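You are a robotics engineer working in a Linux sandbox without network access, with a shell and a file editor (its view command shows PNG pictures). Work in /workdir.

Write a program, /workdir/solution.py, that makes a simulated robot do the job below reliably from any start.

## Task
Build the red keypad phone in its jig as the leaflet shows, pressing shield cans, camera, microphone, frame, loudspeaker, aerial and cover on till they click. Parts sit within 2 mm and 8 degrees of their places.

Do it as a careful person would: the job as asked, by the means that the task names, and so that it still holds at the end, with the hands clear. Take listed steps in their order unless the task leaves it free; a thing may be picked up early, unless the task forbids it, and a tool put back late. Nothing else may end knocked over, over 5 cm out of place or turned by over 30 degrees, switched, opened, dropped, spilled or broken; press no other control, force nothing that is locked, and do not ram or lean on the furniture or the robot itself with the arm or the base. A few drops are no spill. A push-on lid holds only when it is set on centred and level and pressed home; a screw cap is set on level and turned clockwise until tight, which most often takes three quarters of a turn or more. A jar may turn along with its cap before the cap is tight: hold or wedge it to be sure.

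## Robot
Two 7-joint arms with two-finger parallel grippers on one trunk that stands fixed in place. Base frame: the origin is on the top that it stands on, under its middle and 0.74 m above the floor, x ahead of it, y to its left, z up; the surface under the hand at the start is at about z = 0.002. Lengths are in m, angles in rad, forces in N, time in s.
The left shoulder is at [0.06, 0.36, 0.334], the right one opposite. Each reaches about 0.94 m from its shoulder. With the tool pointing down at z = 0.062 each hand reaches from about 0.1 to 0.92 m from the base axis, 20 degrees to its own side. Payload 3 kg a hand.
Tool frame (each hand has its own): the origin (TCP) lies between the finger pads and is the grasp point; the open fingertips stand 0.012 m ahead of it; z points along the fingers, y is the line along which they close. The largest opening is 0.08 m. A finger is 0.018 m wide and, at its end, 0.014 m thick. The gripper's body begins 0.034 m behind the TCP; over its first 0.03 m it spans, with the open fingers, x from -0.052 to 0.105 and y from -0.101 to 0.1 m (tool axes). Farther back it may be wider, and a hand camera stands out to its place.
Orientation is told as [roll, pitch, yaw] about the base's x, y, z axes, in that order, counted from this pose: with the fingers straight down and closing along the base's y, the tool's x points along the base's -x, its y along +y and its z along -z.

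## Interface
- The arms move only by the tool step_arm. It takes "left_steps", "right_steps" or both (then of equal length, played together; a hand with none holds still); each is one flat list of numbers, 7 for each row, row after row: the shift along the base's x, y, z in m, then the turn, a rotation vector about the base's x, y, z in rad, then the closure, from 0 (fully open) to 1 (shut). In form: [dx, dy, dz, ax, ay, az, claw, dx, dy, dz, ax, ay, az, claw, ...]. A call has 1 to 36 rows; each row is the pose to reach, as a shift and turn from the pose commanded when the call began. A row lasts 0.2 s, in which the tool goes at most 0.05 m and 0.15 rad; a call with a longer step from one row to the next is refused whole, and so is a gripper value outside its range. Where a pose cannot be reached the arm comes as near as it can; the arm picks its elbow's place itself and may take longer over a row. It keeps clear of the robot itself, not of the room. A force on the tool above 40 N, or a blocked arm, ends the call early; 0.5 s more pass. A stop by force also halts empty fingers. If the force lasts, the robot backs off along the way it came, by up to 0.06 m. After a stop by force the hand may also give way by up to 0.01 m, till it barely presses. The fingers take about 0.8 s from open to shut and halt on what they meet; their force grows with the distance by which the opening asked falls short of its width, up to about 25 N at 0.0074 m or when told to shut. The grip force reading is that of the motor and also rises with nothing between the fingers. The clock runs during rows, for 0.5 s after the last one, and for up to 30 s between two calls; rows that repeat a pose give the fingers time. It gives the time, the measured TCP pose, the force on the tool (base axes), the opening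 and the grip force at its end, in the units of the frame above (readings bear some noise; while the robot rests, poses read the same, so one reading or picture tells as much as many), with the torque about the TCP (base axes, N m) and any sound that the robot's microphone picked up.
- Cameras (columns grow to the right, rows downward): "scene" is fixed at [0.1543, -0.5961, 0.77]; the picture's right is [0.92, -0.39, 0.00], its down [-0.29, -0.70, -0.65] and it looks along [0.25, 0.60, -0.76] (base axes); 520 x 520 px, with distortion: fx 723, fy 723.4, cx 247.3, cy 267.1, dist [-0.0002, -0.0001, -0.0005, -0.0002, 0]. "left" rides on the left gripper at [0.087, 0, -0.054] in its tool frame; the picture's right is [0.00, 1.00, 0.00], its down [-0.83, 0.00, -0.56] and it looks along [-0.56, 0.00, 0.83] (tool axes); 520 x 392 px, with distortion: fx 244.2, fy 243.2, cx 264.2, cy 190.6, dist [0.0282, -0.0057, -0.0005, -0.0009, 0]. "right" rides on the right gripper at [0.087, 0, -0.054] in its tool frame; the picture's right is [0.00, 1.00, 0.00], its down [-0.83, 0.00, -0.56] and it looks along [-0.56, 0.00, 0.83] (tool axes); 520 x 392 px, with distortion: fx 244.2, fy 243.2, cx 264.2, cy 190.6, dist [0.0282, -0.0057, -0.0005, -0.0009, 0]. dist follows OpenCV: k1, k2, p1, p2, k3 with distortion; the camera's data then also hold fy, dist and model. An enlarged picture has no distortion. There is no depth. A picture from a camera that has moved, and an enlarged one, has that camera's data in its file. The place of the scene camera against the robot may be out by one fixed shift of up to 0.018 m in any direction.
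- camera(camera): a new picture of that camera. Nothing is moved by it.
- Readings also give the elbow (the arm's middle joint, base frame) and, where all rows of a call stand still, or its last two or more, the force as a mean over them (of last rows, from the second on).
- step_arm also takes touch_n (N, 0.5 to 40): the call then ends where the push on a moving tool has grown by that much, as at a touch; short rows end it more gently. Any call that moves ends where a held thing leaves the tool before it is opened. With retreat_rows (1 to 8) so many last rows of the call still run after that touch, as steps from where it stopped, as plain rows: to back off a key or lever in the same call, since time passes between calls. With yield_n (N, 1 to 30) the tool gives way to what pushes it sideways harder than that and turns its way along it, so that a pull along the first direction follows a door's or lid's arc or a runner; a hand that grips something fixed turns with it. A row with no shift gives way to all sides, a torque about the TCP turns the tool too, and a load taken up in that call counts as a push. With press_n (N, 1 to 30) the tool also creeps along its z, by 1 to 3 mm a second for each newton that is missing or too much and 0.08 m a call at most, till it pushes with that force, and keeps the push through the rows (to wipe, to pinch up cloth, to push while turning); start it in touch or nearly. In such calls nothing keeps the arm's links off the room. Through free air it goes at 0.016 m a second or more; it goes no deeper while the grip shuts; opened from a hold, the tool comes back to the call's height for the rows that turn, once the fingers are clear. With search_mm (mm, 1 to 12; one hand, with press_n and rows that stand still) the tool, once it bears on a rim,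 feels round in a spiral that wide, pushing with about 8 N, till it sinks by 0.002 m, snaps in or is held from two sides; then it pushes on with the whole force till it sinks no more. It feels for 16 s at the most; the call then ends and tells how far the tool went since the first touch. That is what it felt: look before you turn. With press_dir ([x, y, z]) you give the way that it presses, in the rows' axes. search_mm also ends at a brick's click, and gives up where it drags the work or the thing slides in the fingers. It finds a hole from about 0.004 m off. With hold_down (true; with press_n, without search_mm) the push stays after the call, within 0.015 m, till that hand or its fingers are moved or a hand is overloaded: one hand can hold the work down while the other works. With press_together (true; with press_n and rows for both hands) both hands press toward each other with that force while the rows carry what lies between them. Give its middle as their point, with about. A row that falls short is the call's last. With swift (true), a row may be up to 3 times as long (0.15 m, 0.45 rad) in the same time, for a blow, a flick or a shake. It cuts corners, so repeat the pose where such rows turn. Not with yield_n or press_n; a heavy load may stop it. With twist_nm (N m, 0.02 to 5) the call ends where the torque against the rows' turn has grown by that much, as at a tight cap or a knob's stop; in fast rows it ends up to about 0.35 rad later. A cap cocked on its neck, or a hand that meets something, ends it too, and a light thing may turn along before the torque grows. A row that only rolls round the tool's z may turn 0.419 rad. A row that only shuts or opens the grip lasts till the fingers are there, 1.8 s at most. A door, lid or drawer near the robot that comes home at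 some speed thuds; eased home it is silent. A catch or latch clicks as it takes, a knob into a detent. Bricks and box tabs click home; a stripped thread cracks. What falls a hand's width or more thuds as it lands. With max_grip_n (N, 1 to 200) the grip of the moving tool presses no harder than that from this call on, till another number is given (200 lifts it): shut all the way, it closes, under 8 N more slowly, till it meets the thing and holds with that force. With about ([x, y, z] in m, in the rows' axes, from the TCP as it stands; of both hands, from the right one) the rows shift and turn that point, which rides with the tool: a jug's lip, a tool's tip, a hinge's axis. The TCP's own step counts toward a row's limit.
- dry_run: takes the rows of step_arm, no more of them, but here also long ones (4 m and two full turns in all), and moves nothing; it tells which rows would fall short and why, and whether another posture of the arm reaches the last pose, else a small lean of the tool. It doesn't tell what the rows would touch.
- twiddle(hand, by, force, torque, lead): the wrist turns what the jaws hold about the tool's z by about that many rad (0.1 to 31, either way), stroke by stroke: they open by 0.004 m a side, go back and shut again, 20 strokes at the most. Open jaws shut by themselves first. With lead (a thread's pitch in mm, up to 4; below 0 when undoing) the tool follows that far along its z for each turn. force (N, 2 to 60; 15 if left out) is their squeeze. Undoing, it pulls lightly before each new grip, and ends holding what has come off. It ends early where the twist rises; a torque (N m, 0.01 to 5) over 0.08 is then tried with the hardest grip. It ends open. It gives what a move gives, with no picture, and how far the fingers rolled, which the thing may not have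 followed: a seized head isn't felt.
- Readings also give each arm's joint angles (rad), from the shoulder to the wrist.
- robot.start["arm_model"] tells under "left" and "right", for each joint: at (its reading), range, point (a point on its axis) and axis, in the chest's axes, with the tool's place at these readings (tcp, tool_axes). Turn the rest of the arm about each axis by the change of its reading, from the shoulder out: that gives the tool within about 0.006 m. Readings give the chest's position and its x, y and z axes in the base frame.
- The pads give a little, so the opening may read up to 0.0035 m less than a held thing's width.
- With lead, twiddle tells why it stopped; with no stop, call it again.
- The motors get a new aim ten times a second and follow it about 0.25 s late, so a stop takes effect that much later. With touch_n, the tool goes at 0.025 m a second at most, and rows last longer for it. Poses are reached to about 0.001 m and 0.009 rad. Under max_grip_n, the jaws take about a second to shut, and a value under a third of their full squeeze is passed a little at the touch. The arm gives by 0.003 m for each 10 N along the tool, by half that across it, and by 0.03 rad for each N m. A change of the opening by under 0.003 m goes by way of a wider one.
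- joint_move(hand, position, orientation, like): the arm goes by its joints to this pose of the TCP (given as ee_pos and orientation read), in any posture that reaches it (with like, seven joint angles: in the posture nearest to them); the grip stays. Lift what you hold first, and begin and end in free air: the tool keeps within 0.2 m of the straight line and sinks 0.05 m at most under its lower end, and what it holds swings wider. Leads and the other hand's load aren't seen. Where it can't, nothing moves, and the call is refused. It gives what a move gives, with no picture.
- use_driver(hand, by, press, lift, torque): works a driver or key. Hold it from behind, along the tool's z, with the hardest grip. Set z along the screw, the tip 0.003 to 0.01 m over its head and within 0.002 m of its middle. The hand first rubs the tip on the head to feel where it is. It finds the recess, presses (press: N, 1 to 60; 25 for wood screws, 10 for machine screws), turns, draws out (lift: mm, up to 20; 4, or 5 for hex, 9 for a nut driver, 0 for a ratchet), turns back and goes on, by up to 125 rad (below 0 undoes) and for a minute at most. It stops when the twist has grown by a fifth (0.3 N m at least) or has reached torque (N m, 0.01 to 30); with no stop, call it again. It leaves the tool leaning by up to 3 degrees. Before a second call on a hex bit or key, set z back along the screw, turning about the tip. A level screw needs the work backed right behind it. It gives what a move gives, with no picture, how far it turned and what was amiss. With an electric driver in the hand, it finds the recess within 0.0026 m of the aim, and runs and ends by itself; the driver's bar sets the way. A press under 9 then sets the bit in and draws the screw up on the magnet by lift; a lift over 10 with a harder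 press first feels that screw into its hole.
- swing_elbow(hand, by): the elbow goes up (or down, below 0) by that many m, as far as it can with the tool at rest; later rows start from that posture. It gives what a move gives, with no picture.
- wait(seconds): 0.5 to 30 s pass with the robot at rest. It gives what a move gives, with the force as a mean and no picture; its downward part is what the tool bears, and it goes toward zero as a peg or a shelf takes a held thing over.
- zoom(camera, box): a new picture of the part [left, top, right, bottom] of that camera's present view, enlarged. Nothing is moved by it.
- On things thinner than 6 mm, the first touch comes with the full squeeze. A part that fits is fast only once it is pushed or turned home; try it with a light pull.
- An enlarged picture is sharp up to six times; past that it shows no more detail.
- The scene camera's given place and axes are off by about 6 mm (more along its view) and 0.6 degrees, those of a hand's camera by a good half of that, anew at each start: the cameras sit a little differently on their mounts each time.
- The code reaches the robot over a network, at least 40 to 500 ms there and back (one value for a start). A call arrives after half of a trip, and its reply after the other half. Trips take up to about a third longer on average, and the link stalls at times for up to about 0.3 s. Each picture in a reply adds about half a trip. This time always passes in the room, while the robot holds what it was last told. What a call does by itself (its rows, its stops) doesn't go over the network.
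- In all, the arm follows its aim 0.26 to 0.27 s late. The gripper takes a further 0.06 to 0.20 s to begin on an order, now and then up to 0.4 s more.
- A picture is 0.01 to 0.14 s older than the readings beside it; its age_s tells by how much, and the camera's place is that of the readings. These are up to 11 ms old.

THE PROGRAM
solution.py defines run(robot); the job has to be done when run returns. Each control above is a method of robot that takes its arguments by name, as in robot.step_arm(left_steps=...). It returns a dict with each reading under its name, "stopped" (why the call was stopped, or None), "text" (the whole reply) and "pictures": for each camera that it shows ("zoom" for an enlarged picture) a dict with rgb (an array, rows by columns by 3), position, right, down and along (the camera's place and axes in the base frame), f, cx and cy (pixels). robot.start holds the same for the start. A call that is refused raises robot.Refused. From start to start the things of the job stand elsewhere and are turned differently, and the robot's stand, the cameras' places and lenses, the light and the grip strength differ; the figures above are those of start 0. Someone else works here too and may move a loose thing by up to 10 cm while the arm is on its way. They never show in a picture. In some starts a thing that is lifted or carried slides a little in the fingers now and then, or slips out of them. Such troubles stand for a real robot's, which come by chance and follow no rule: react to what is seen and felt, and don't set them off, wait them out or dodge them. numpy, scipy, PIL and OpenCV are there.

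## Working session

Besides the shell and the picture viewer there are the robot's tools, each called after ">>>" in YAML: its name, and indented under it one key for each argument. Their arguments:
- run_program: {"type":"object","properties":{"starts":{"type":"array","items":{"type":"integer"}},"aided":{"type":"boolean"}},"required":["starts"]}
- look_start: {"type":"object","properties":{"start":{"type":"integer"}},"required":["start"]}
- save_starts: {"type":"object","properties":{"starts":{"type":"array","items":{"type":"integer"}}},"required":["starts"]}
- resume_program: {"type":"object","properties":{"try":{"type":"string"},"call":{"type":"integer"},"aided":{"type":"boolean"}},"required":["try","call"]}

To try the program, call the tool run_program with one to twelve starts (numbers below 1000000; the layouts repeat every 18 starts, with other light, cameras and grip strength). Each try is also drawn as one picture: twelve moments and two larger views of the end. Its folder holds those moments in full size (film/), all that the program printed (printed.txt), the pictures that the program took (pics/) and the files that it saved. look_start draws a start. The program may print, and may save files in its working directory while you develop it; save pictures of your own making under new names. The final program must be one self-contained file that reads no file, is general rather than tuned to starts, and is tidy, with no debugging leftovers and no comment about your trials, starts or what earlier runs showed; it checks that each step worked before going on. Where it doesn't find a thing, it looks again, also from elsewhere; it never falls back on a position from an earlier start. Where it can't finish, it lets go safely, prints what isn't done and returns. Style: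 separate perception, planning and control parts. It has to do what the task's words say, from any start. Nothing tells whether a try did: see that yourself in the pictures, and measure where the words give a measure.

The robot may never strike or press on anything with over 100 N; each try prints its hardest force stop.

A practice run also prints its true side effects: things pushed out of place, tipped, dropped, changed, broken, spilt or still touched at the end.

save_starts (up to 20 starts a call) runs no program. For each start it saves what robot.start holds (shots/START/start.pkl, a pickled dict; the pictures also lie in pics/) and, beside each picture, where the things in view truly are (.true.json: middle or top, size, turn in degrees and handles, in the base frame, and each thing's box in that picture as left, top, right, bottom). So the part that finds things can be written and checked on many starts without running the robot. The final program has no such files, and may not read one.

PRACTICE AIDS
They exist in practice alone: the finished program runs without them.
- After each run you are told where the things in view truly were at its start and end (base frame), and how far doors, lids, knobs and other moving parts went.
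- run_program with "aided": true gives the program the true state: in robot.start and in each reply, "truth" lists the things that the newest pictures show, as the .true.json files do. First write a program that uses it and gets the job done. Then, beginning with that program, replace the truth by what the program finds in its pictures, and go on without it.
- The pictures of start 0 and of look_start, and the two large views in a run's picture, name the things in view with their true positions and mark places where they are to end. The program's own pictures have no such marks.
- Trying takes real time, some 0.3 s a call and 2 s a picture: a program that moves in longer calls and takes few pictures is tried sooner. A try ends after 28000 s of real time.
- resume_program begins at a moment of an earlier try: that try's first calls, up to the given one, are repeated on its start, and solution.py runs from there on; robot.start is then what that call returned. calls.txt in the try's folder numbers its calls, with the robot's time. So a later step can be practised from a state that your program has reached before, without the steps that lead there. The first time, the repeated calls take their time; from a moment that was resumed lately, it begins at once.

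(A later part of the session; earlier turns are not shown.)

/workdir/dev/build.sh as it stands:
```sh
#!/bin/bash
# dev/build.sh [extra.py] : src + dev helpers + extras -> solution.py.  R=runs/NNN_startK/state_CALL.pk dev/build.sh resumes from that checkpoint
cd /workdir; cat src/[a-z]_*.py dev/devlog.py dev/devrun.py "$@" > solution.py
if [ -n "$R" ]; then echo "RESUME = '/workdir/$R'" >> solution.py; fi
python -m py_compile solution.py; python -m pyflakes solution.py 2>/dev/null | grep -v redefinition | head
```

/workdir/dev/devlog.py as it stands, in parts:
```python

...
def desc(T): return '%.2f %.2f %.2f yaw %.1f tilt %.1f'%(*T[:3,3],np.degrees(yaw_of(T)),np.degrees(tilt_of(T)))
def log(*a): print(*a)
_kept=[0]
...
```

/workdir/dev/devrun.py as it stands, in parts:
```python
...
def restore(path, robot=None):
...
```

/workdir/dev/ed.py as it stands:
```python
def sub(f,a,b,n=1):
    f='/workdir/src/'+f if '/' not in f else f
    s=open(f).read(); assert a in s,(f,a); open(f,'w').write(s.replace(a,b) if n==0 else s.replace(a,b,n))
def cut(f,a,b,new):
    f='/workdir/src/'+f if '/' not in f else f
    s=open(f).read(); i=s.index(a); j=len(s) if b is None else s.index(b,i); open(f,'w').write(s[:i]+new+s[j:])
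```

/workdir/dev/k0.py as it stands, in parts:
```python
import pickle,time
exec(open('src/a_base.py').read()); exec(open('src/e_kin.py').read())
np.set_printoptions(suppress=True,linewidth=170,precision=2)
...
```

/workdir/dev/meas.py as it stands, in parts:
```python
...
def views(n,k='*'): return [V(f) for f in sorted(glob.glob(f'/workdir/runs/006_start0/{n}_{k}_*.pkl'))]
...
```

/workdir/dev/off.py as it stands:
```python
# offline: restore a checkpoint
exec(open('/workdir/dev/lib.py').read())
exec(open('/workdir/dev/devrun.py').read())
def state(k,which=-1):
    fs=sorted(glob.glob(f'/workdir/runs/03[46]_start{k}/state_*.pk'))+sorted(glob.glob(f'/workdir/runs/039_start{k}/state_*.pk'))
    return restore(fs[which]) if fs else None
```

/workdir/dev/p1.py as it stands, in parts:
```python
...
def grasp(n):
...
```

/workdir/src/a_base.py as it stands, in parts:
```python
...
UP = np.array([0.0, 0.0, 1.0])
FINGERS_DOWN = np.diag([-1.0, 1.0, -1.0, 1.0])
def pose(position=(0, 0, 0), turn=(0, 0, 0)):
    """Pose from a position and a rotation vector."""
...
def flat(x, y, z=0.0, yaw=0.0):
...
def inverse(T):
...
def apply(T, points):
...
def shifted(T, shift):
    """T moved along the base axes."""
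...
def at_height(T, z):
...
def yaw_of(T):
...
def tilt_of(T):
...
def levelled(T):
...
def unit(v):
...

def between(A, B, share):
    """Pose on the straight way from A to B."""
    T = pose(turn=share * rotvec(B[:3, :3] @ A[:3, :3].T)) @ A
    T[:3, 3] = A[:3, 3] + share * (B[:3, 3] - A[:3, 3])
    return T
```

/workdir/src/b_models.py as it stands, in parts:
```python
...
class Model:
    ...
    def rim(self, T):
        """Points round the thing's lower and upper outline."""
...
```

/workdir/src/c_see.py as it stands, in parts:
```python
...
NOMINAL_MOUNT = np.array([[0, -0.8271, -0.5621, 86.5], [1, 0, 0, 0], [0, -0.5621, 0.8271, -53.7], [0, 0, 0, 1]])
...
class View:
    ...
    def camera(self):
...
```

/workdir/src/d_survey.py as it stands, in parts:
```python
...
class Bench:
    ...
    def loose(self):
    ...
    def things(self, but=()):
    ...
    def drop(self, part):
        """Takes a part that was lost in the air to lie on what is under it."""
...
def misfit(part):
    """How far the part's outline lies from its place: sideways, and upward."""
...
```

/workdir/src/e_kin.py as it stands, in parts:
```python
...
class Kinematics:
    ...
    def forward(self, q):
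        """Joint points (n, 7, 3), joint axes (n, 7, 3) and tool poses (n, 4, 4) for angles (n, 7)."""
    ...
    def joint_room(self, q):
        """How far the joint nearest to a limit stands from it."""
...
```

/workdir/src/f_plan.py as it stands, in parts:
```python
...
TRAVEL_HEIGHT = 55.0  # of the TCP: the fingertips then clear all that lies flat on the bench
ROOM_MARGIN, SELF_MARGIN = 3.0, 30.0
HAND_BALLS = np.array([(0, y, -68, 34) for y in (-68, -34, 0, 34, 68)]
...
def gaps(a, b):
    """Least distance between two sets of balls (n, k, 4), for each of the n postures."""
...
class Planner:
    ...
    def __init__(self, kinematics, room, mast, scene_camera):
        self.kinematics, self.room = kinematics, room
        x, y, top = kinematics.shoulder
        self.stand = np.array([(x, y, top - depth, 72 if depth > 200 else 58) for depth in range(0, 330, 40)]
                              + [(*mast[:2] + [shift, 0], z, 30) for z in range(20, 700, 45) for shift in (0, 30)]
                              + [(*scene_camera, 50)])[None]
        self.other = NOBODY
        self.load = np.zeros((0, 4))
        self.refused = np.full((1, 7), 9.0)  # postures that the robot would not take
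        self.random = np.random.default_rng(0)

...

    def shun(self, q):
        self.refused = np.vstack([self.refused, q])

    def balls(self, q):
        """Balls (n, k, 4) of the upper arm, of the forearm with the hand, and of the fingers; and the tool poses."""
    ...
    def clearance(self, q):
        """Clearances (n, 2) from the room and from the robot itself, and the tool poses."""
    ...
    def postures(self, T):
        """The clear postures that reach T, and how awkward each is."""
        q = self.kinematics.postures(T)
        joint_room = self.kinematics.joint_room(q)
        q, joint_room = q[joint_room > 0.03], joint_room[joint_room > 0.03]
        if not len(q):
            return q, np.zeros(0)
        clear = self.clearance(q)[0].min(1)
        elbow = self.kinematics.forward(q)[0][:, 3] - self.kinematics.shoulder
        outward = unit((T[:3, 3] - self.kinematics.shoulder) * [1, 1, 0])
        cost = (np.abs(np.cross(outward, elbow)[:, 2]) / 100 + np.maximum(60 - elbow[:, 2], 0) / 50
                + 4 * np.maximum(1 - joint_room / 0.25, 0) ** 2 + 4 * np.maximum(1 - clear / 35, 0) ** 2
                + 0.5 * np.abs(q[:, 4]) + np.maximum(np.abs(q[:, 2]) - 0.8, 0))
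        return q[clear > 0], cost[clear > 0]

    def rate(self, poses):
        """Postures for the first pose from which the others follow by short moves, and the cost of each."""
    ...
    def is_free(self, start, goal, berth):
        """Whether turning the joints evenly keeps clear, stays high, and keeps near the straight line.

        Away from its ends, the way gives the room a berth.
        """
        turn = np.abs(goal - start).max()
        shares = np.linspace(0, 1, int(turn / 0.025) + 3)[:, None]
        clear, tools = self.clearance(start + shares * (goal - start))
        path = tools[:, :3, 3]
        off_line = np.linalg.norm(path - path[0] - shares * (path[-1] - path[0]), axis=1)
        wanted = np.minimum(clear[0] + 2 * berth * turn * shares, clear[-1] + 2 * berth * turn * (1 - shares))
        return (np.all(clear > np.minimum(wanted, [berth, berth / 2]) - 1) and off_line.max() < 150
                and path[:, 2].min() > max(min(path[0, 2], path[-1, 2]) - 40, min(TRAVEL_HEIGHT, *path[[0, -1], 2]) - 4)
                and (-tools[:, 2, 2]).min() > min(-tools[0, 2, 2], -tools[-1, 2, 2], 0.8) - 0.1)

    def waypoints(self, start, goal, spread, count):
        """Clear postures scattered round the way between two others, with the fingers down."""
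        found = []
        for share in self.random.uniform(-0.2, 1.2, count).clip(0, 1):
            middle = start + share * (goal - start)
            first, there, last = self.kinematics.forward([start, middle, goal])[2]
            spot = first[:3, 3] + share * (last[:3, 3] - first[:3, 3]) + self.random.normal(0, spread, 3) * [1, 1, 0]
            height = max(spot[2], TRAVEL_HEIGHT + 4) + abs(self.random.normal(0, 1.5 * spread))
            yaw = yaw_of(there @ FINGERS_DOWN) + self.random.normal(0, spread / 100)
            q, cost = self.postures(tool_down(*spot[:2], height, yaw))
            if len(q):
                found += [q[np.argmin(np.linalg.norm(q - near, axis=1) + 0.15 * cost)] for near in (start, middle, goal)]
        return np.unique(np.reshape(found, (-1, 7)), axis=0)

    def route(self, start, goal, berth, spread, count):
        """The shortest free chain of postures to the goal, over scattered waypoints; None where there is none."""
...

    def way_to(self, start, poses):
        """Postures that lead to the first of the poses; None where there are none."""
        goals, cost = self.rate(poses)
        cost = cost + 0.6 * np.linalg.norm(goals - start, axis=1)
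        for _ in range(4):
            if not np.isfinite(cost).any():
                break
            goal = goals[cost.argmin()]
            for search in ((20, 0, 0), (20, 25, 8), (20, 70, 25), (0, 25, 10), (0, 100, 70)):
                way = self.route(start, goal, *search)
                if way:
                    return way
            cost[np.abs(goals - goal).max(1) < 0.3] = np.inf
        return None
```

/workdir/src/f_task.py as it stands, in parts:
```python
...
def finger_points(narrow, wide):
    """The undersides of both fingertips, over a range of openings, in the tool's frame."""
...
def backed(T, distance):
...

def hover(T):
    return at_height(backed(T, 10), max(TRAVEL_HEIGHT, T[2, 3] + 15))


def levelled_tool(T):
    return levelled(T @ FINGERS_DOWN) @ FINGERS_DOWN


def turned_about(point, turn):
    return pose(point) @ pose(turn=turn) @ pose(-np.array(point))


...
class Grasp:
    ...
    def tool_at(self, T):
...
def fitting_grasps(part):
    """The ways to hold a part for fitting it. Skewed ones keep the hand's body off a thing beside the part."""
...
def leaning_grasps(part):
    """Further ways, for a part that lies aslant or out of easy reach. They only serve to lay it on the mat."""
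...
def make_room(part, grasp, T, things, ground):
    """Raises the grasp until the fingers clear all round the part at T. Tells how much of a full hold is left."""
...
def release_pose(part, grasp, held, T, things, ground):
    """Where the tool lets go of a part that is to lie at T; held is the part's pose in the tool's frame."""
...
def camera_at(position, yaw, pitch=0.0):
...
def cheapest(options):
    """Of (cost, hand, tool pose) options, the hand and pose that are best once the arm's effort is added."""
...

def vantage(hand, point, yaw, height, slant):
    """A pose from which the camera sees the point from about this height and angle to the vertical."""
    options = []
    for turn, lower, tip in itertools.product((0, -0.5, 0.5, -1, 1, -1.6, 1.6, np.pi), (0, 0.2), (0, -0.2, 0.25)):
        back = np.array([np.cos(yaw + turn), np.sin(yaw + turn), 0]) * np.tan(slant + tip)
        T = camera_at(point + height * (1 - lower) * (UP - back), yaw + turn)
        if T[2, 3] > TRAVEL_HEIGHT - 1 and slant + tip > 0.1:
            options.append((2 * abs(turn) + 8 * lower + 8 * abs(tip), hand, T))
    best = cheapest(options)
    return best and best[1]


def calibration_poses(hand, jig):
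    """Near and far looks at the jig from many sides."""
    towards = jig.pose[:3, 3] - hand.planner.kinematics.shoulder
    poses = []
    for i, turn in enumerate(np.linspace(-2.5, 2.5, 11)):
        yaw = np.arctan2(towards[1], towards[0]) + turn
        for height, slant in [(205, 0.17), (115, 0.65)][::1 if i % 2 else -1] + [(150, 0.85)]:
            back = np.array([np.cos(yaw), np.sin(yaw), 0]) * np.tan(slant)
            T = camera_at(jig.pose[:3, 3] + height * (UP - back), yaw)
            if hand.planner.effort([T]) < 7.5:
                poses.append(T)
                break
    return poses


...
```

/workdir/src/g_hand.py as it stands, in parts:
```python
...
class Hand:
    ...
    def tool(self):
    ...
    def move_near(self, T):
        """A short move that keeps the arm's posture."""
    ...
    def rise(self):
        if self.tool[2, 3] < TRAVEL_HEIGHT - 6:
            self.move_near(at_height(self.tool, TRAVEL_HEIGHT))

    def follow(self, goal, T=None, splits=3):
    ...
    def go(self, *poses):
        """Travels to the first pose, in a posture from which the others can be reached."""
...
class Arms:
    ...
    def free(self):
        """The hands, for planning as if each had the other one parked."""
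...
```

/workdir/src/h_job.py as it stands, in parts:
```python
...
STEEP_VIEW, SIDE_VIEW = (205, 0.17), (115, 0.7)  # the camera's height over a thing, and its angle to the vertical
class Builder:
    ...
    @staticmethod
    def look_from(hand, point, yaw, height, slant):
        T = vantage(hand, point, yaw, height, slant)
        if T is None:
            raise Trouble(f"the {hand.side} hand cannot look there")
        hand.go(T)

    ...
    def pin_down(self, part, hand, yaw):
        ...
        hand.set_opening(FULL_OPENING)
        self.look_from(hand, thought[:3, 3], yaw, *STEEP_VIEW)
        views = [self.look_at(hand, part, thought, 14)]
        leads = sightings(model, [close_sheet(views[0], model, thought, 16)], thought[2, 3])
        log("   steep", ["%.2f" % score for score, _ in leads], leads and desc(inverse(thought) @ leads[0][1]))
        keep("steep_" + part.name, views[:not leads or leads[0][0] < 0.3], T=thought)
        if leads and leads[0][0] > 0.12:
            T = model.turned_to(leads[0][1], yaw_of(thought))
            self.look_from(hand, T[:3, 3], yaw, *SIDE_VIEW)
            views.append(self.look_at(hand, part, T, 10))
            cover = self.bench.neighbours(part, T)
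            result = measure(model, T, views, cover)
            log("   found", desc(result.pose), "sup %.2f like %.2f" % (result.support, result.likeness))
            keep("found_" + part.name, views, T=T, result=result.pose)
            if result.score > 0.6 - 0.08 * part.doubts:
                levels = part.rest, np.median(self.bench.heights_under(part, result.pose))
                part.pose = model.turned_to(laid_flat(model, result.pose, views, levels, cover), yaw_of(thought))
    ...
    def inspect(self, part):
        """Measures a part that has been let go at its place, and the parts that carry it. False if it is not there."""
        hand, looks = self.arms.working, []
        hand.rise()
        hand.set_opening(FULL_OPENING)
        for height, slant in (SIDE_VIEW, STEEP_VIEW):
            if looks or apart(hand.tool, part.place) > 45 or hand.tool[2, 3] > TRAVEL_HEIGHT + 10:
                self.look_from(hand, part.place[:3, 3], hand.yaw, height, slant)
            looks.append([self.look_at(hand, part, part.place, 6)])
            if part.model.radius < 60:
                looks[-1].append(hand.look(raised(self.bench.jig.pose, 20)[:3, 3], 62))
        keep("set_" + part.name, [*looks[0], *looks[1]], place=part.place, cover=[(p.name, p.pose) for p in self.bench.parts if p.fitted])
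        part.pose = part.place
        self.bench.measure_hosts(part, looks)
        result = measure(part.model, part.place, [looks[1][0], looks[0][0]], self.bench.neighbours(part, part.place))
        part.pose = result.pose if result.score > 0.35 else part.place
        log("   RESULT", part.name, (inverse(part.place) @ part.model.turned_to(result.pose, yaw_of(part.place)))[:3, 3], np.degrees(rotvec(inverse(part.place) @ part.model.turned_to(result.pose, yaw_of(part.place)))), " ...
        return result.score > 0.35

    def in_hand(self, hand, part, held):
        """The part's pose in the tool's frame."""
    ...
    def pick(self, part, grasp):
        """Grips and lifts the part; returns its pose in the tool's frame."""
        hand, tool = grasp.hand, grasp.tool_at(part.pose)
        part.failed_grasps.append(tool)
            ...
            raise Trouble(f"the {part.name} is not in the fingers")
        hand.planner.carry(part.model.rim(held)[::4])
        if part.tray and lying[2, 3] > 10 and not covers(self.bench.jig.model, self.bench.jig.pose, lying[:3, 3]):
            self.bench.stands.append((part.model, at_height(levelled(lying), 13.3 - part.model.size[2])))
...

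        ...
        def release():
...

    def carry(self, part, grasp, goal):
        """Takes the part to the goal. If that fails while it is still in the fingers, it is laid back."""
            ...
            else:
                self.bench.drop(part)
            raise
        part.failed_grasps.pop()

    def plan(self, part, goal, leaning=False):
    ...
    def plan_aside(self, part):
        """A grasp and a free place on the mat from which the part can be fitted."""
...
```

```bash
cd /workdir; cat > tmp/e.py <<'E'
exec(open('/workdir/dev/ed.py').read())
sub('f_plan.py','''        self.load = np.zeros((0, 4))
''','''        self.load, self.floor = np.zeros((0, 4)), TRAVEL_HEIGHT
''')
cut('f_plan.py','    def carry(self','    def shun','''    def carry(self, points=(), floor=TRAVEL_HEIGHT):
        """Takes account of a load, given by points in the tool's frame, and of the height that it needs of the TCP."""
        self.load, self.floor = np.array([(*point, 5) for point in points]).reshape(-1, 4), floor

''')
sub('f_plan.py','min(TRAVEL_HEIGHT, *path[[0, -1], 2]) - 4)','min(self.floor, *path[[0, -1], 2]) - 3)')
sub('f_plan.py','max(spot[2], TRAVEL_HEIGHT + 4)','max(spot[2], self.floor + 4)')
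sub('f_plan.py','    def way_to(self','''    def stages(self, start, goal, straighten, splits=3):
        """The way to the goal, cut into stages until the tool keeps its height and its slope."""
        middle = (start + goal) / 2
        first, there, last = self.kinematics.forward([start, middle, goal])[2]
        lean = [inverse(levelled_tool(T)) @ T for T in (first, last)]
        off = (first[:3, 3] + last[:3, 3]) / 2 - there[:3, 3]
        wanted = shifted(levelled_tool(there), off * [straighten, straighten, 1]) @ between(*lean, 0.5)
        if splits and (not -5 < off[2] < 2 or straighten * np.linalg.norm(off) > 15 or wanted[:3, 2] @ there[:3, 2] < 0.9995):
            q = self.postures(wanted)[0]
            if len(q):
                q = q[np.linalg.norm(q - middle, axis=1).argmin()]
                return self.stages(start, q, straighten, splits - 1) + self.stages(q, goal, straighten, splits - 1)
        return [goal]

    def low_route(self, start, goal):
        """A free way on which a load stays low, so that it has not far to fall; None where there is none."""
        for straighten, berth in ((0, 20), (1, 20), (0, 5), (1, 5)):
            way = self.stages(start, goal, straighten)
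            if all(self.is_free(a, b, berth) for a, b in zip([start, *way], way)):
                return way
        return None

    def way_to(self''')
sub('f_plan.py','''            for search in ((20, 0, 0), (20, 25, 8), (20, 70, 25), (0, 25, 10), (0, 100, 70)):
                way = self.route(start, goal, *search)
                if way:
                    return way
''','''            way = self.low_route(start, goal) if len(self.load) else None
            log(*(["    low", way and len(way), "floor %.0f" % self.floor] if len(self.load) else []), end="\\n" * bool(len(self.load)))
            for search in ((20, 0, 0), (20, 25, 8), (20, 70, 25), (0, 25, 10), (0, 100, 70)):
                way = way or self.route(start, goal, *search)
            if way:
                return way
''')
cut('f_task.py','def hover(T)','def turned_about','''def hover(T, height=TRAVEL_HEIGHT):
    return at_height(backed(T, 10), max(height, T[2, 3] + 8))


def carrying_height(things, points, tools):
    """The height of the TCP at which the points, in the frame of each of the tool poses, pass over all things."""
    top = max(T[2, 3] + model.size[2] + model.radius * np.sin(tilt_of(T)) for model, T in things)
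    return max(top, 18) + 5 - min((points @ T[2, :3]).min() for T in tools)


''')
sub('a_base.py','def between(','''def levelled_tool(T):
    return levelled(T @ FINGERS_DOWN) @ FINGERS_DOWN


def between(''')
sub('g_hand.py','''        if self.tool[2, 3] < TRAVEL_HEIGHT - 6:
            self.move_near(at_height(self.tool, TRAVEL_HEIGHT))
''','''        if self.tool[2, 3] < self.planner.floor - 1.5:
            self.move_near(at_height(self.tool, self.planner.floor))
''')
sub('h_job.py','''        hand.planner.carry(part.model.rim(held)[::4])
''','')
sub('h_job.py','''        try:
            hand.rise()
            held = self.in_hand(hand, part, held)
            hand.go(hover(release()), release())
''','''        load = np.vstack([part.model.rim(held)[::4], finger_points(grasp.width, grasp.width)[::40]])
        hand.planner.carry(load, carrying_height(things, load, (hand.tool, release())))
        try:
            hand.rise()
            held = self.in_hand(hand, part, held)
            hand.go(hover(release(), hand.planner.floor), release())
''')
sub('h_job.py','''            else:
                self.bench.drop(part)
            raise
''','''            else:
                part.placed = misfit(part)[0] < 3
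                self.bench.drop(part)
            raise
''')
cut('f_task.py','def vantage','def calibration_poses','''def vantage(hand, point, yaw, height, slant):
    """A pose from which the camera sees the point from about this height and angle to the vertical."""
    options = []
    for turn, lower, tip, pitch in itertools.product((0, -0.5, 0.5, -1, 1, -1.6, 1.6, -2.3, 2.3, np.pi), (0, 0.2, -0.3),
                                                     (0, -0.2, 0.25), (0, 0.3, 0.55, -0.2)):
        back = np.array([np.cos(yaw + turn), np.sin(yaw + turn), 0]) * np.tan(slant + tip)
        T = camera_at(point + height * (1 - lower) * (UP - back), yaw + turn, pitch)
        if T[2, 3] > TRAVEL_HEIGHT - 1 and slant + tip > 0.1 and 0.1 < slant + tip + pitch < 1.05:
            options.append((2 * abs(turn) + 8 * (abs(lower) + abs(tip) + abs(pitch)), hand, T))
    best = cheapest(options)
    return best and best[1]


''')
sub('/workdir/dev/devlog.py','def log(*a): print(*a)','def log(*a,**k): print(*a,**k)')
sub('/workdir/dev/lib.py','def log(*a): print(*a)','def log(*a,**k): print(*a,**k)')
E
python tmp/e.py; ls runs/040_start4/*.pk; cat > tmp/t.py <<'E'
exec(open('/workdir/dev/off.py').read())
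b=restore(sorted(glob.glob('runs/040_start4/state_*.pk'))[-1])
hands=b.arms.free()
for p in b.bench.loose():
    for h in hands:
        t=time.time(); s=''
        for V in (STEEP_VIEW,SIDE_VIEW):
            T=vantage(h,p.pose[:3,3],yaw_of(p.pose),*V)
            if T is None: s+=' NONE'; continue
            c=(T@NOMINAL_MOUNT)[:3,3]-p.pose[:3,3]; s+=' | %s slant %.0f h %.0f'%(desc(T@FINGERS_DOWN),np.degrees(np.arctan2(np.hypot(*c[:2]),c[2])),c[2])
        print(p.name[:10],p.pose[:2,3].round(),h.side[0],s,'%.1fs'%(time.time()-t))
E
python tmp/t.py
```

```text
runs/040_start4/state_0103.pk
runs/040_start4/state_0151.pk
runs/040_start4/state_0179.pk
runs/040_start4/state_0215.pk
runs/040_start4/state_0250.pk
keypad [107. 477.] l  | 69.20 522.31 123.40 yaw 129.8 tilt 0.0 slant 10 h 164 | 117.45 550.97 74.40 yaw -98.5 tilt 0.0 slant 54 h 115 0.6s
keypad [107. 477.] r  NONE NONE 1.0s
circuit bo [138. 636.] l  | 133.07 604.79 141.24 yaw -99.3 tilt 17.2 slant 10 h 205 | 139.88 646.17 74.40 yaw -99.3 tilt 0.0 slant 40 h 115 0.2s
circuit bo [138. 636.] r  NONE NONE 0.7s
small shie [216. 179.] l  | 224.37 148.65 139.44 yaw -75.4 tilt 17.2 slant 10 h 205 | 213.80 189.23 72.60 yaw -75.4 tilt 0.0 slant 40 h 115 0.2s
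small shie [216. 179.] r  | 229.34 129.55 162.60 yaw -75.4 tilt 0.0 slant 10 h 205 | 222.38 156.29 72.60 yaw -75.4 tilt 0.0 slant 29 h 115 0.3s
large shie [144.  90.] l  | 182.30 55.97 153.30 yaw -41.0 tilt 0.0 slant 10 h 205 | 145.10 99.91 63.30 yaw -98.3 tilt 0.0 slant 40 h 115 0.5s
large shie [144.  90.] r  | 193.71 78.65 153.30 yaw -12.4 tilt 0.0 slant 10 h 205 | 145.10 99.91 63.30 yaw -98.3 tilt 0.0 slant 40 h 115 0.3s
microphone [148. 262.] l  | 132.47 205.16 123.40 yaw -105.0 tilt 0.0 slant 10 h 164 | 213.10 226.51 74.40 yaw 151.9 tilt 0.0 slant 54 h 115 0.8s
microphone [148. 262.] r  NONE | 258.69 285.13 127.16 yaw -168.0 tilt 11.5 slant 54 h 150 2.7s
camera [227. 138.] l  | 240.14 87.92 164.40 yaw -75.5 tilt 0.0 slant 10 h 205 | 224.66 147.61 74.40 yaw -75.5 tilt 0.0 slant 40 h 115 0.1s
camera [227. 138.] r  | 214.75 87.82 164.40 yaw -104.1 tilt 0.0 slant 10 h 205 | 224.66 147.61 74.40 yaw -75.5 tilt 0.0 slant 40 h 115 0.1s
inner fram [380. 409.] l  | 430.54 415.02 153.30 yaw 6.8 tilt 0.0 slant 10 h 205 | 369.30 407.76 63.30 yaw 6.8 tilt 0.0 slant 40 h 115 0.1s
inner fram [380. 409.] r  | 384.14 357.87 153.30 yaw -84.9 tilt 0.0 slant 10 h 205 | 319.02 365.92 63.30 yaw 35.4 tilt 0.0 slant 54 h 115 0.4s
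aerial [117. 188.] l  | 156.53 145.53 123.40 yaw -46.7 tilt 0.0 slant 10 h 164 | 110.80 165.05 74.40 yaw -104.0 tilt 0.0 slant 29 h 115 0.6s
aerial [117. 188.] r  | 124.51 157.46 141.24 yaw -75.4 tilt 17.2 slant 10 h 205 | 174.70 158.18 92.66 yaw 152.8 tilt 11.5 slant 54 h 115 1.6s
vibration  [171. 169.] l  | 179.22 138.78 141.24 yaw -75.4 tilt 17.2 slant 10 h 205 | 173.75 179.39 74.40 yaw -104.0 tilt 0.0 slant 40 h 115 0.3s
vibration  [171. 169.] r  | 184.20 119.69 164.40 yaw -75.4 tilt 0.0 slant 10 h 205 | 237.36 135.42 74.40 yaw 152.8 tilt 0.0 slant 54 h 115 1.1s
loudspeake [159. 218.] l  | 173.48 161.31 123.40 yaw -75.4 tilt 0.0 slant 10 h 164 | 153.01 194.80 74.40 yaw -104.0 tilt 0.0 slant 29 h 115 0.5s
loudspeake [159. 218.] r  | 168.49 180.41 100.24 yaw -75.4 tilt 17.2 slant 10 h 164 | 216.91 187.94 92.66 yaw 152.8 tilt 11.5 slant 54 h 115 1.7s
SIM card [133. 126.] l  | 188.38 108.42 123.40 yaw -17.8 tilt 0.0 slant 10 h 164 | 130.14 136.23 74.40 yaw -75.1 tilt 0.0 slant 40 h 115 0.7s
SIM card [133. 126.] r  | 181.68 110.56 164.40 yaw -17.8 tilt 0.0 slant 10 h 205 | 127.21 103.21 74.40 yaw -103.7 tilt 0.0 slant 29 h 115 0.5s
torch [101. 248.] l  NONE | 167.54 215.02 74.40 yaw 153.5 tilt 0.0 slant 54 h 115 0.9s
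torch [101. 248.] r  NONE | 202.71 197.49 127.16 yaw 153.5 tilt 11.5 slant 54 h 150 2.9s
earphone j [182. 127.] l  | 195.63 77.37 164.40 yaw -75.0 tilt 0.0 slant 10 h 205 | 179.67 136.95 74.40 yaw -75.0 tilt 0.0 slant 40 h 115 0.2s
earphone j [182. 127.] r  | 195.63 77.37 164.40 yaw -75.0 tilt 0.0 slant 10 h 205 | 179.67 136.95 74.40 yaw -75.0 tilt 0.0 slant 40 h 115 0.2s
battery [443.  84.] l  | 459.09 35.21 153.30 yaw -71.9 tilt 0.0 slant 10 h 205 | 445.00 94.16 63.30 yaw -100.5 tilt 0.0 slant 40 h 115 0.1s
battery [443.  84.] r  | 480.51 48.84 153.30 yaw -43.2 tilt 0.0 slant 10 h 205 | 435.56 91.06 63.30 yaw -43.2 tilt 0.0 slant 40 h 115 0.3s
back cover [398. 230.] l  | 449.20 222.64 153.30 yaw -8.2 tilt 0.0 slant 10 h 205 | 388.16 231.42 63.30 yaw -8.2 tilt 0.0 slant 40 h 115 0.0s
back cover [398. 230.] r  | 449.20 222.64 153.30 yaw -8.2 tilt 0.0 slant 10 h 205 | 388.16 231.42 63.30 yaw -8.2 tilt 0.0 slant 40 h 115 0.1s
```

```bash
cd /workdir; cat > tmp/e.py <<'E'
exec(open('/workdir/dev/ed.py').read())
cut('f_task.py','def vantage','def calibration_poses','''def vantage(hand, point, yaw, height, slant, unlike=None):
    """A pose from which the camera sees the point from about this height and angle to the vertical.

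    The line of sight differs from that of the view named unlike.
    """
    options = []
    for turn, lower, tip, pitch, aside in itertools.product(
            (0, -0.5, 0.5, -1, 1, -1.6, 1.6, -2.3, 2.3, np.pi), (0, 0.2, -0.3), (0, -0.2, 0.25), (0, 0.3, 0.55, -0.2),
            (0, -0.55, 0.55) if slant < 0.4 else (0,)):
        sight = apply(flat(0, 0, 0, yaw + turn), (-np.tan(slant + tip), aside, 1))
        T = camera_at(point + height * (1 - lower) * sight, yaw + turn, pitch)
        if (T[2, 3] > TRAVEL_HEIGHT - 1 and 0.1 < slant + tip + pitch < 1.05
                and (unlike is None or unit(sight) @ unit(unlike.camera[:3, 3] - point) < 0.93)):
            options.append((2 * abs(turn) + 8 * (abs(lower) + abs(tip) + abs(pitch) + abs(aside)), hand, T))
    best = cheapest(options)
    return best and best[1]


''')
sub('h_job.py','''    def look_from(hand, point, yaw, height, slant):
        T = vantage(hand, point, yaw, height, slant)''','''    def look_from(hand, point, yaw, height, slant, unlike=None):
        T = vantage(hand, point, yaw, height, slant, unlike)''')
sub('h_job.py','self.look_from(hand, T[:3, 3], yaw, *SIDE_VIEW)','self.look_from(hand, T[:3, 3], yaw, *SIDE_VIEW, unlike=views[0])')
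sub('h_job.py','hand.yaw, height, slant)','hand.yaw, height, slant, looks[0][0] if looks else None)')
E
python tmp/e.py; cat > tmp/t.py <<'E'
exec(open('/workdir/dev/off.py').read())
b=restore(sorted(glob.glob('runs/040_start4/state_*.pk'))[-1])
hands=b.arms.free()
for p in b.bench.loose():
    t=time.time(); g=b.plan(p,p.place); kind='direct'
    if not g: g,goal=b.plan_aside(p); kind='aside'
    if not g: print(p.name,'NO GRASP'); continue
    h=g.hand; yaw=yaw_of(g.tool_at(p.pose)@FINGERS_DOWN); s=''; u=None
    for V in (STEEP_VIEW,SIDE_VIEW):
        T=vantage(h,p.pose[:3,3],yaw,*V,u)
        if T is None: s+=' NONE'; continue
        class u: camera=T@NOMINAL_MOUNT
        c=(T@NOMINAL_MOUNT)[:3,3]-p.pose[:3,3]; s+=' | slant %.0f h %.0f'%(np.degrees(np.arctan2(np.hypot(*c[:2]),c[2])),c[2])
    # carry
    held=inverse(g.hold); things=b.bench.things(but=[p]); goal=p.place if kind=='direct' else goal
    rel=release_pose(p,g,held,goal,things,b.bench.ground); tool=g.tool_at(p.pose)
    q,c=h.planner.rate([hover(tool),tool]); q0=q[c.argmin()]
    load=np.vstack([p.model.rim(held)[::4], finger_points(g.width,g.width)[::40]]); h.planner.carry(load,carrying_height(things,load,(tool,rel)))
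    q,c=h.planner.postures(at_height(backed(tool,10),h.planner.floor)); q0=q[np.linalg.norm(q-q0,axis=1).argmin()]
    way=h.planner.way_to(q0,[hover(rel,h.planner.floor),rel]); h.planner.carry()
    if way: 
        P=h.planner.kinematics.forward(np.vstack([np.linspace(a,c,10) for a,c in zip([q0,*way],way)]))[2]; s+=' way %d z %.0f..%.0f'%(len(way),P[:,2,3].min(),P[:,2,3].max())
    print(p.name[:10],p.pose[:2,3].round(),kind,h.side[0],'%.1f'%g.cost,s,'%.1fs'%(time.time()-t))
E
python tmp/t.py
```

```text
Traceback (most recent call last):
  File "/workdir/tmp/t.py", line 19, in <module>
    q,c=h.planner.postures(at_height(backed(tool,10),h.planner.floor)); q0=q[np.linalg.norm(q-q0,axis=1).argmin()]
                                                                             ~~~~~~~~~~~~~~~~~~~~~~~~~~~~~~~~~~^^
ValueError: attempt to get argmin of an empty sequence
```

```bash
cd /workdir; sed -i 's/q,c=h.planner.postures(at_height(backed(tool,10),h.planner.floor));/q=h.planner.kinematics.postures(at_height(backed(tool,10),h.planner.floor));/' tmp/t.py; python tmp/t.py
```

```text
    low 1 floor 38
keypad [107. 477.] aside l 12.5  | slant 30 h 164 | slant 54 h 115 way 1 z 37..38 2.6s
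    low 1 floor 37
circuit bo [138. 636.] direct l 5.4  | slant 10 h 205 | slant 40 h 115 way 1 z 36..40 1.1s
    low 1 floor 37
small shie [216. 179.] direct l 4.4  | slant 10 h 205 | slant 40 h 115 way 1 z 37..39 0.7s
large shield can NO GRASP
microphone NO GRASP
    low 1 floor 38
camera [227. 138.] direct l 3.3  | slant 10 h 205 | slant 40 h 115 way 1 z 37..39 0.7s
    low 4 floor 39
inner fram [380. 409.] direct l 6.8  | slant 10 h 205 | slant 40 h 115 way 4 z 38..41 1.1s
    low 1 floor 38
aerial [117. 188.] aside l 4.6  | slant 10 h 164 | slant 40 h 115 way 1 z 38..38 2.7s
    low 1 floor 37
vibration  [171. 169.] direct l 4.1  | slant 24 h 205 | slant 40 h 115 way 1 z 37..43 0.8s
    low 1 floor 38
loudspeake [159. 218.] direct l 4.6  | slant 10 h 164 | slant 40 h 115 way 1 z 38..44 1.1s
    low 1 floor 37
SIM card [133. 126.] direct l 7.1  | slant 30 h 205 | slant 40 h 115 way 1 z 36..38 1.2s
torch NO GRASP
    low 1 floor 39
earphone j [182. 127.] direct l 3.3  | slant 10 h 164 | slant 40 h 115 way 1 z 39..45 0.7s
    low None floor 40
battery [443.  84.] direct l 4.7  | slant 10 h 205 | slant 40 h 115 way 3 z 40..64 1.5s
    low None floor 41
back cover [398. 230.] direct l 6.2  | slant 10 h 205 | slant 40 h 115 way 2 z 40..113 2.8s
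```

```bash
cd /workdir; cat > dev/why.py <<'E'
# why is a pose infeasible?
def why(h,T):
    P=h.planner; q=P.kinematics.postures(T); q=q[P.kinematics.joint_room(q)>.03] if len(q) else q
    if not len(q): return -999,'no ik'
    inner,outer,fingers,tools=P.balls(q); whole=np.concatenate([inner,outer,fingers],1); hand=np.concatenate([outer[:,5:],fingers],1)
    c=dict(room=P.clearance(q)[0][:,0], stand=gaps(whole[:,6:],P.stand[:,:9])-SELF_MARGIN, mast=gaps(whole[:,2:],P.stand[:,9:])-SELF_MARGIN, own=gaps(hand,inner[:,[0,1,4,5]])+15-SELF_MARGIN, other=gaps(whole,P.other)-SELF_MARGIN)
    m=np.min(list(c.values()),0); i=m.argmax()
    return m[i],' '.join('%s %.0f'%(k,v[i]) for k,v in c.items() if v[i]<10)+' q '+str(q[i].round(1))
E
cat > tmp/t.py <<'E'
exec(open('/workdir/dev/off.py').read()); exec(open('/workdir/dev/why.py').read())
b=restore(sorted(glob.glob('runs/040_start4/state_*.pk'))[-1])
hands=b.arms.free(); print([h.reluctance for h in hands])
for p in b.bench.loose():
    if p.name not in ('torch','microphone','large shield can'): continue
    print(p.name,desc(p.pose)); things=b.bench.things(but=[p])
    gs=[*fitting_grasps(p),*leaning_grasps(p)]; sh=[make_room(p,g,p.pose,things,b.bench.ground) for g in gs]
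    for h in hands:
        r=[]
        for g,s in zip(gs,sh):
            if g.turn: continue
            T=g.tool_at(p.pose); a=why(h,T); c=why(h,hover(T)); r.append((min(a[0],c[0]),desc(T@FINGERS_DOWN),'share %.2f cost %.1f'%(s,g.cost),a[1],'| hover %.0f'%c[0]))
        for x in sorted(r,reverse=True)[:4]: print('  ',h.side,'%.0f'%x[0],*x[1:])
E
python tmp/t.py
```

```text
[0.0, 1.5]
large shield can 143.60 89.66 2.00 yaw -41.0 tilt 0.0
   left 24 146.88 93.43 24.88 yaw -131.0 tilt 0.0 share 0.00 cost 16.5  q [ 1.3  0.2 -0.2  3.  -0.4 -0.1 -0.7] | hover 38
   left 20 144.51 90.70 19.75 yaw 49.0 tilt 30.0 share 0.00 cost 15.3  q [ 2.6 -1.  -2.4  2.8 -2.   0.2 -3.2] | hover 24
   left 17 146.88 93.43 18.50 yaw -131.0 tilt 0.0 share 0.00 cost 17.6  q [ 2.7 -0.9 -2.   2.8 -1.8  0.8  0.1] | hover 38
   left 17 143.60 89.66 18.50 yaw -131.0 tilt 0.0 share 0.00 cost 17.1  q [ 2.7 -1.  -2.   2.8 -1.8  0.9  0.1] | hover 34
   right 24 146.88 93.43 24.88 yaw -131.0 tilt 0.0 share 0.00 cost 16.5  q [ 0.3  0.8  0.9  2.4 -1.2  0.6 -1.8] | hover 26
   right 17 146.88 93.43 18.50 yaw -131.0 tilt 0.0 share 0.00 cost 17.6  q [ 0.5  0.6  0.7  2.4 -1.   0.4 -1.9] | hover 26
   right 17 143.60 89.66 18.50 yaw -131.0 tilt 0.0 share 0.00 cost 17.1  q [ 0.5  0.7  0.8  2.4 -1.1  0.5 -1.8] | hover 25
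   right 17 143.60 89.66 18.50 yaw -131.0 tilt 0.0 share 0.00 cost 14.1  q [ 0.5  0.7  0.8  2.4 -1.1  0.5 -1.8] | hover 25
microphone 147.56 261.53 13.10 yaw -76.3 tilt 0.0
   left -0 148.69 256.85 22.69 yaw -76.3 tilt 45.0 share 0.95 cost 4.7 stand -0 q [ 2.3 -1.7 -2.   2.8 -1.5  2.1  0.8] | hover 16
   left -4 147.05 263.60 23.40 yaw 103.7 tilt 15.0 share 0.95 cost 2.5 stand -4 q [ 1.5  0.4 -0.7  2.9 -2.3 -0.2 -1.4] | hover 1
   left -14 148.74 256.67 25.40 yaw 103.7 tilt 0.0 share 0.77 cost 8.3 stand -14 q [ 0.6  0.2  0.1  3.  -2.8  0.1 -1. ] | hover -11
   left -14 148.74 256.67 25.40 yaw 103.7 tilt 0.0 share 0.77 cost 5.3 stand -14 q [ 0.6  0.2  0.1  3.  -2.8  0.1 -1. ] | hover -11
   right -10 147.88 260.18 23.50 yaw 103.7 tilt 30.0 share 0.95 cost 3.6 room -10 mast -8 other -3 q [ 1.   0.8  0.5  2.1  0.8 -0.2 -1.3] | hover 1
   right -10 148.69 256.85 22.69 yaw -76.3 tilt 45.0 share 0.95 cost 4.7 other -10 q [-2.6 -1.1 -2.4  1.8 -2.8  0.1 -1.4] | hover 6
   right -31 152.23 262.66 22.69 yaw 13.7 tilt 45.0 share 0.95 cost 4.7 room 5 other -31 q [-2.2 -1.  -2.8  1.5  0.4  1.2  0.8] | hover -25
   right -36 147.88 260.18 23.50 yaw -76.3 tilt 30.0 share 0.95 cost 3.6 room 1 mast -13 other -36 q [ 1.2  0.9  0.1  1.7 -2.2 -0.3 -1.5] | hover -20
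torch 101.04 248.18 13.10 yaw -74.7 tilt 0.0
   left -1 100.47 250.24 23.40 yaw 105.3 tilt 15.0 share 1.00 cost 2.0 stand -1 q [ 1.6  0.4 -0.7  3.  -2.2 -0.2 -1.4] | hover 4
   left -14 102.30 243.55 22.69 yaw -74.7 tilt 45.0 share 1.00 cost 4.1 stand -14 q [ 2.6 -1.3 -2.   2.8 -1.3  1.7  0.9] | hover 3
   left -38 102.30 243.55 22.69 yaw 105.3 tilt 45.0 share 1.00 cost 4.1 room -38 q [ 2.4 -1.6 -2.1  2.8 -1.4  2.  -2.2] | hover -6
   left -66 105.67 249.45 22.69 yaw -164.7 tilt 45.0 share 1.00 cost 4.1 room -38 stand -66 q [ 2.6 -1.  -2.3  2.7  2.4 -0.5  1.3] | hover -61
   right -10 101.40 246.85 23.50 yaw 105.3 tilt 30.0 share 1.00 cost 3.1 room -10 mast -8 other -2 q [ 1.1  0.8  0.3  2.2 -0.2 -0.3 -0.4] | hover 3
   right -24 102.30 243.55 22.69 yaw -74.7 tilt 45.0 share 1.00 cost 4.1 room 5 other -24 q [ 0.5  1.1  0.8  1.9 -2.7  0.2 -1.5] | hover -7
   right -37 100.47 250.24 23.40 yaw 105.3 tilt 15.0 share 1.00 cost 2.0 other -18 q [-2.6 -1.  -2.3  2.  -1.3  0.5  0.5] | hover -37
   right -38 102.30 243.55 22.69 yaw 105.3 tilt 45.0 share 1.00 cost 4.1 room -38 mast -38 other 1 q [ 1.2  0.7  0.3  1.9  2.6  0.2 -3. ] | hover -6
```

```bash
cd /workdir; cat > tmp/e.py <<'E'
exec(open('/workdir/dev/ed.py').read())
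sub('f_plan.py','ROOM_MARGIN, SELF_MARGIN = 3.0, 30.0','ROOM_MARGIN, SELF_MARGIN = 3.0, 18.0')
sub('f_plan.py','''        clear = self.clearance(q)[0].min(1)
''','''        clear = self.clearance(q)[0]
        snug = (clear - [0, 12]).min(1)
''')
sub('f_plan.py','''4 * np.maximum(1 - clear / 35, 0) ** 2
''','''4 * np.maximum(1 - snug / 35, 0) ** 2 + np.maximum(-snug, 0) / 3
''')
sub('f_plan.py','return q[clear > 0], cost[clear > 0]','return q[clear.min(1) > 0], cost[clear.min(1) > 0]')
sub('f_plan.py','np.minimum(wanted, [berth, berth / 2])','np.minimum(wanted, berth)')
sub('f_plan.py','((0, 20), (1, 20), (0, 5), (1, 5))','((0, 20), (1, 20), (0, 10), (1, 10))')
sub('f_plan.py','(0, 25, 10), (0, 100, 70))','(10, 25, 10), (0, 100, 70))')
E
python tmp/e.py; dev/build.sh
```

```text
(no output)
```

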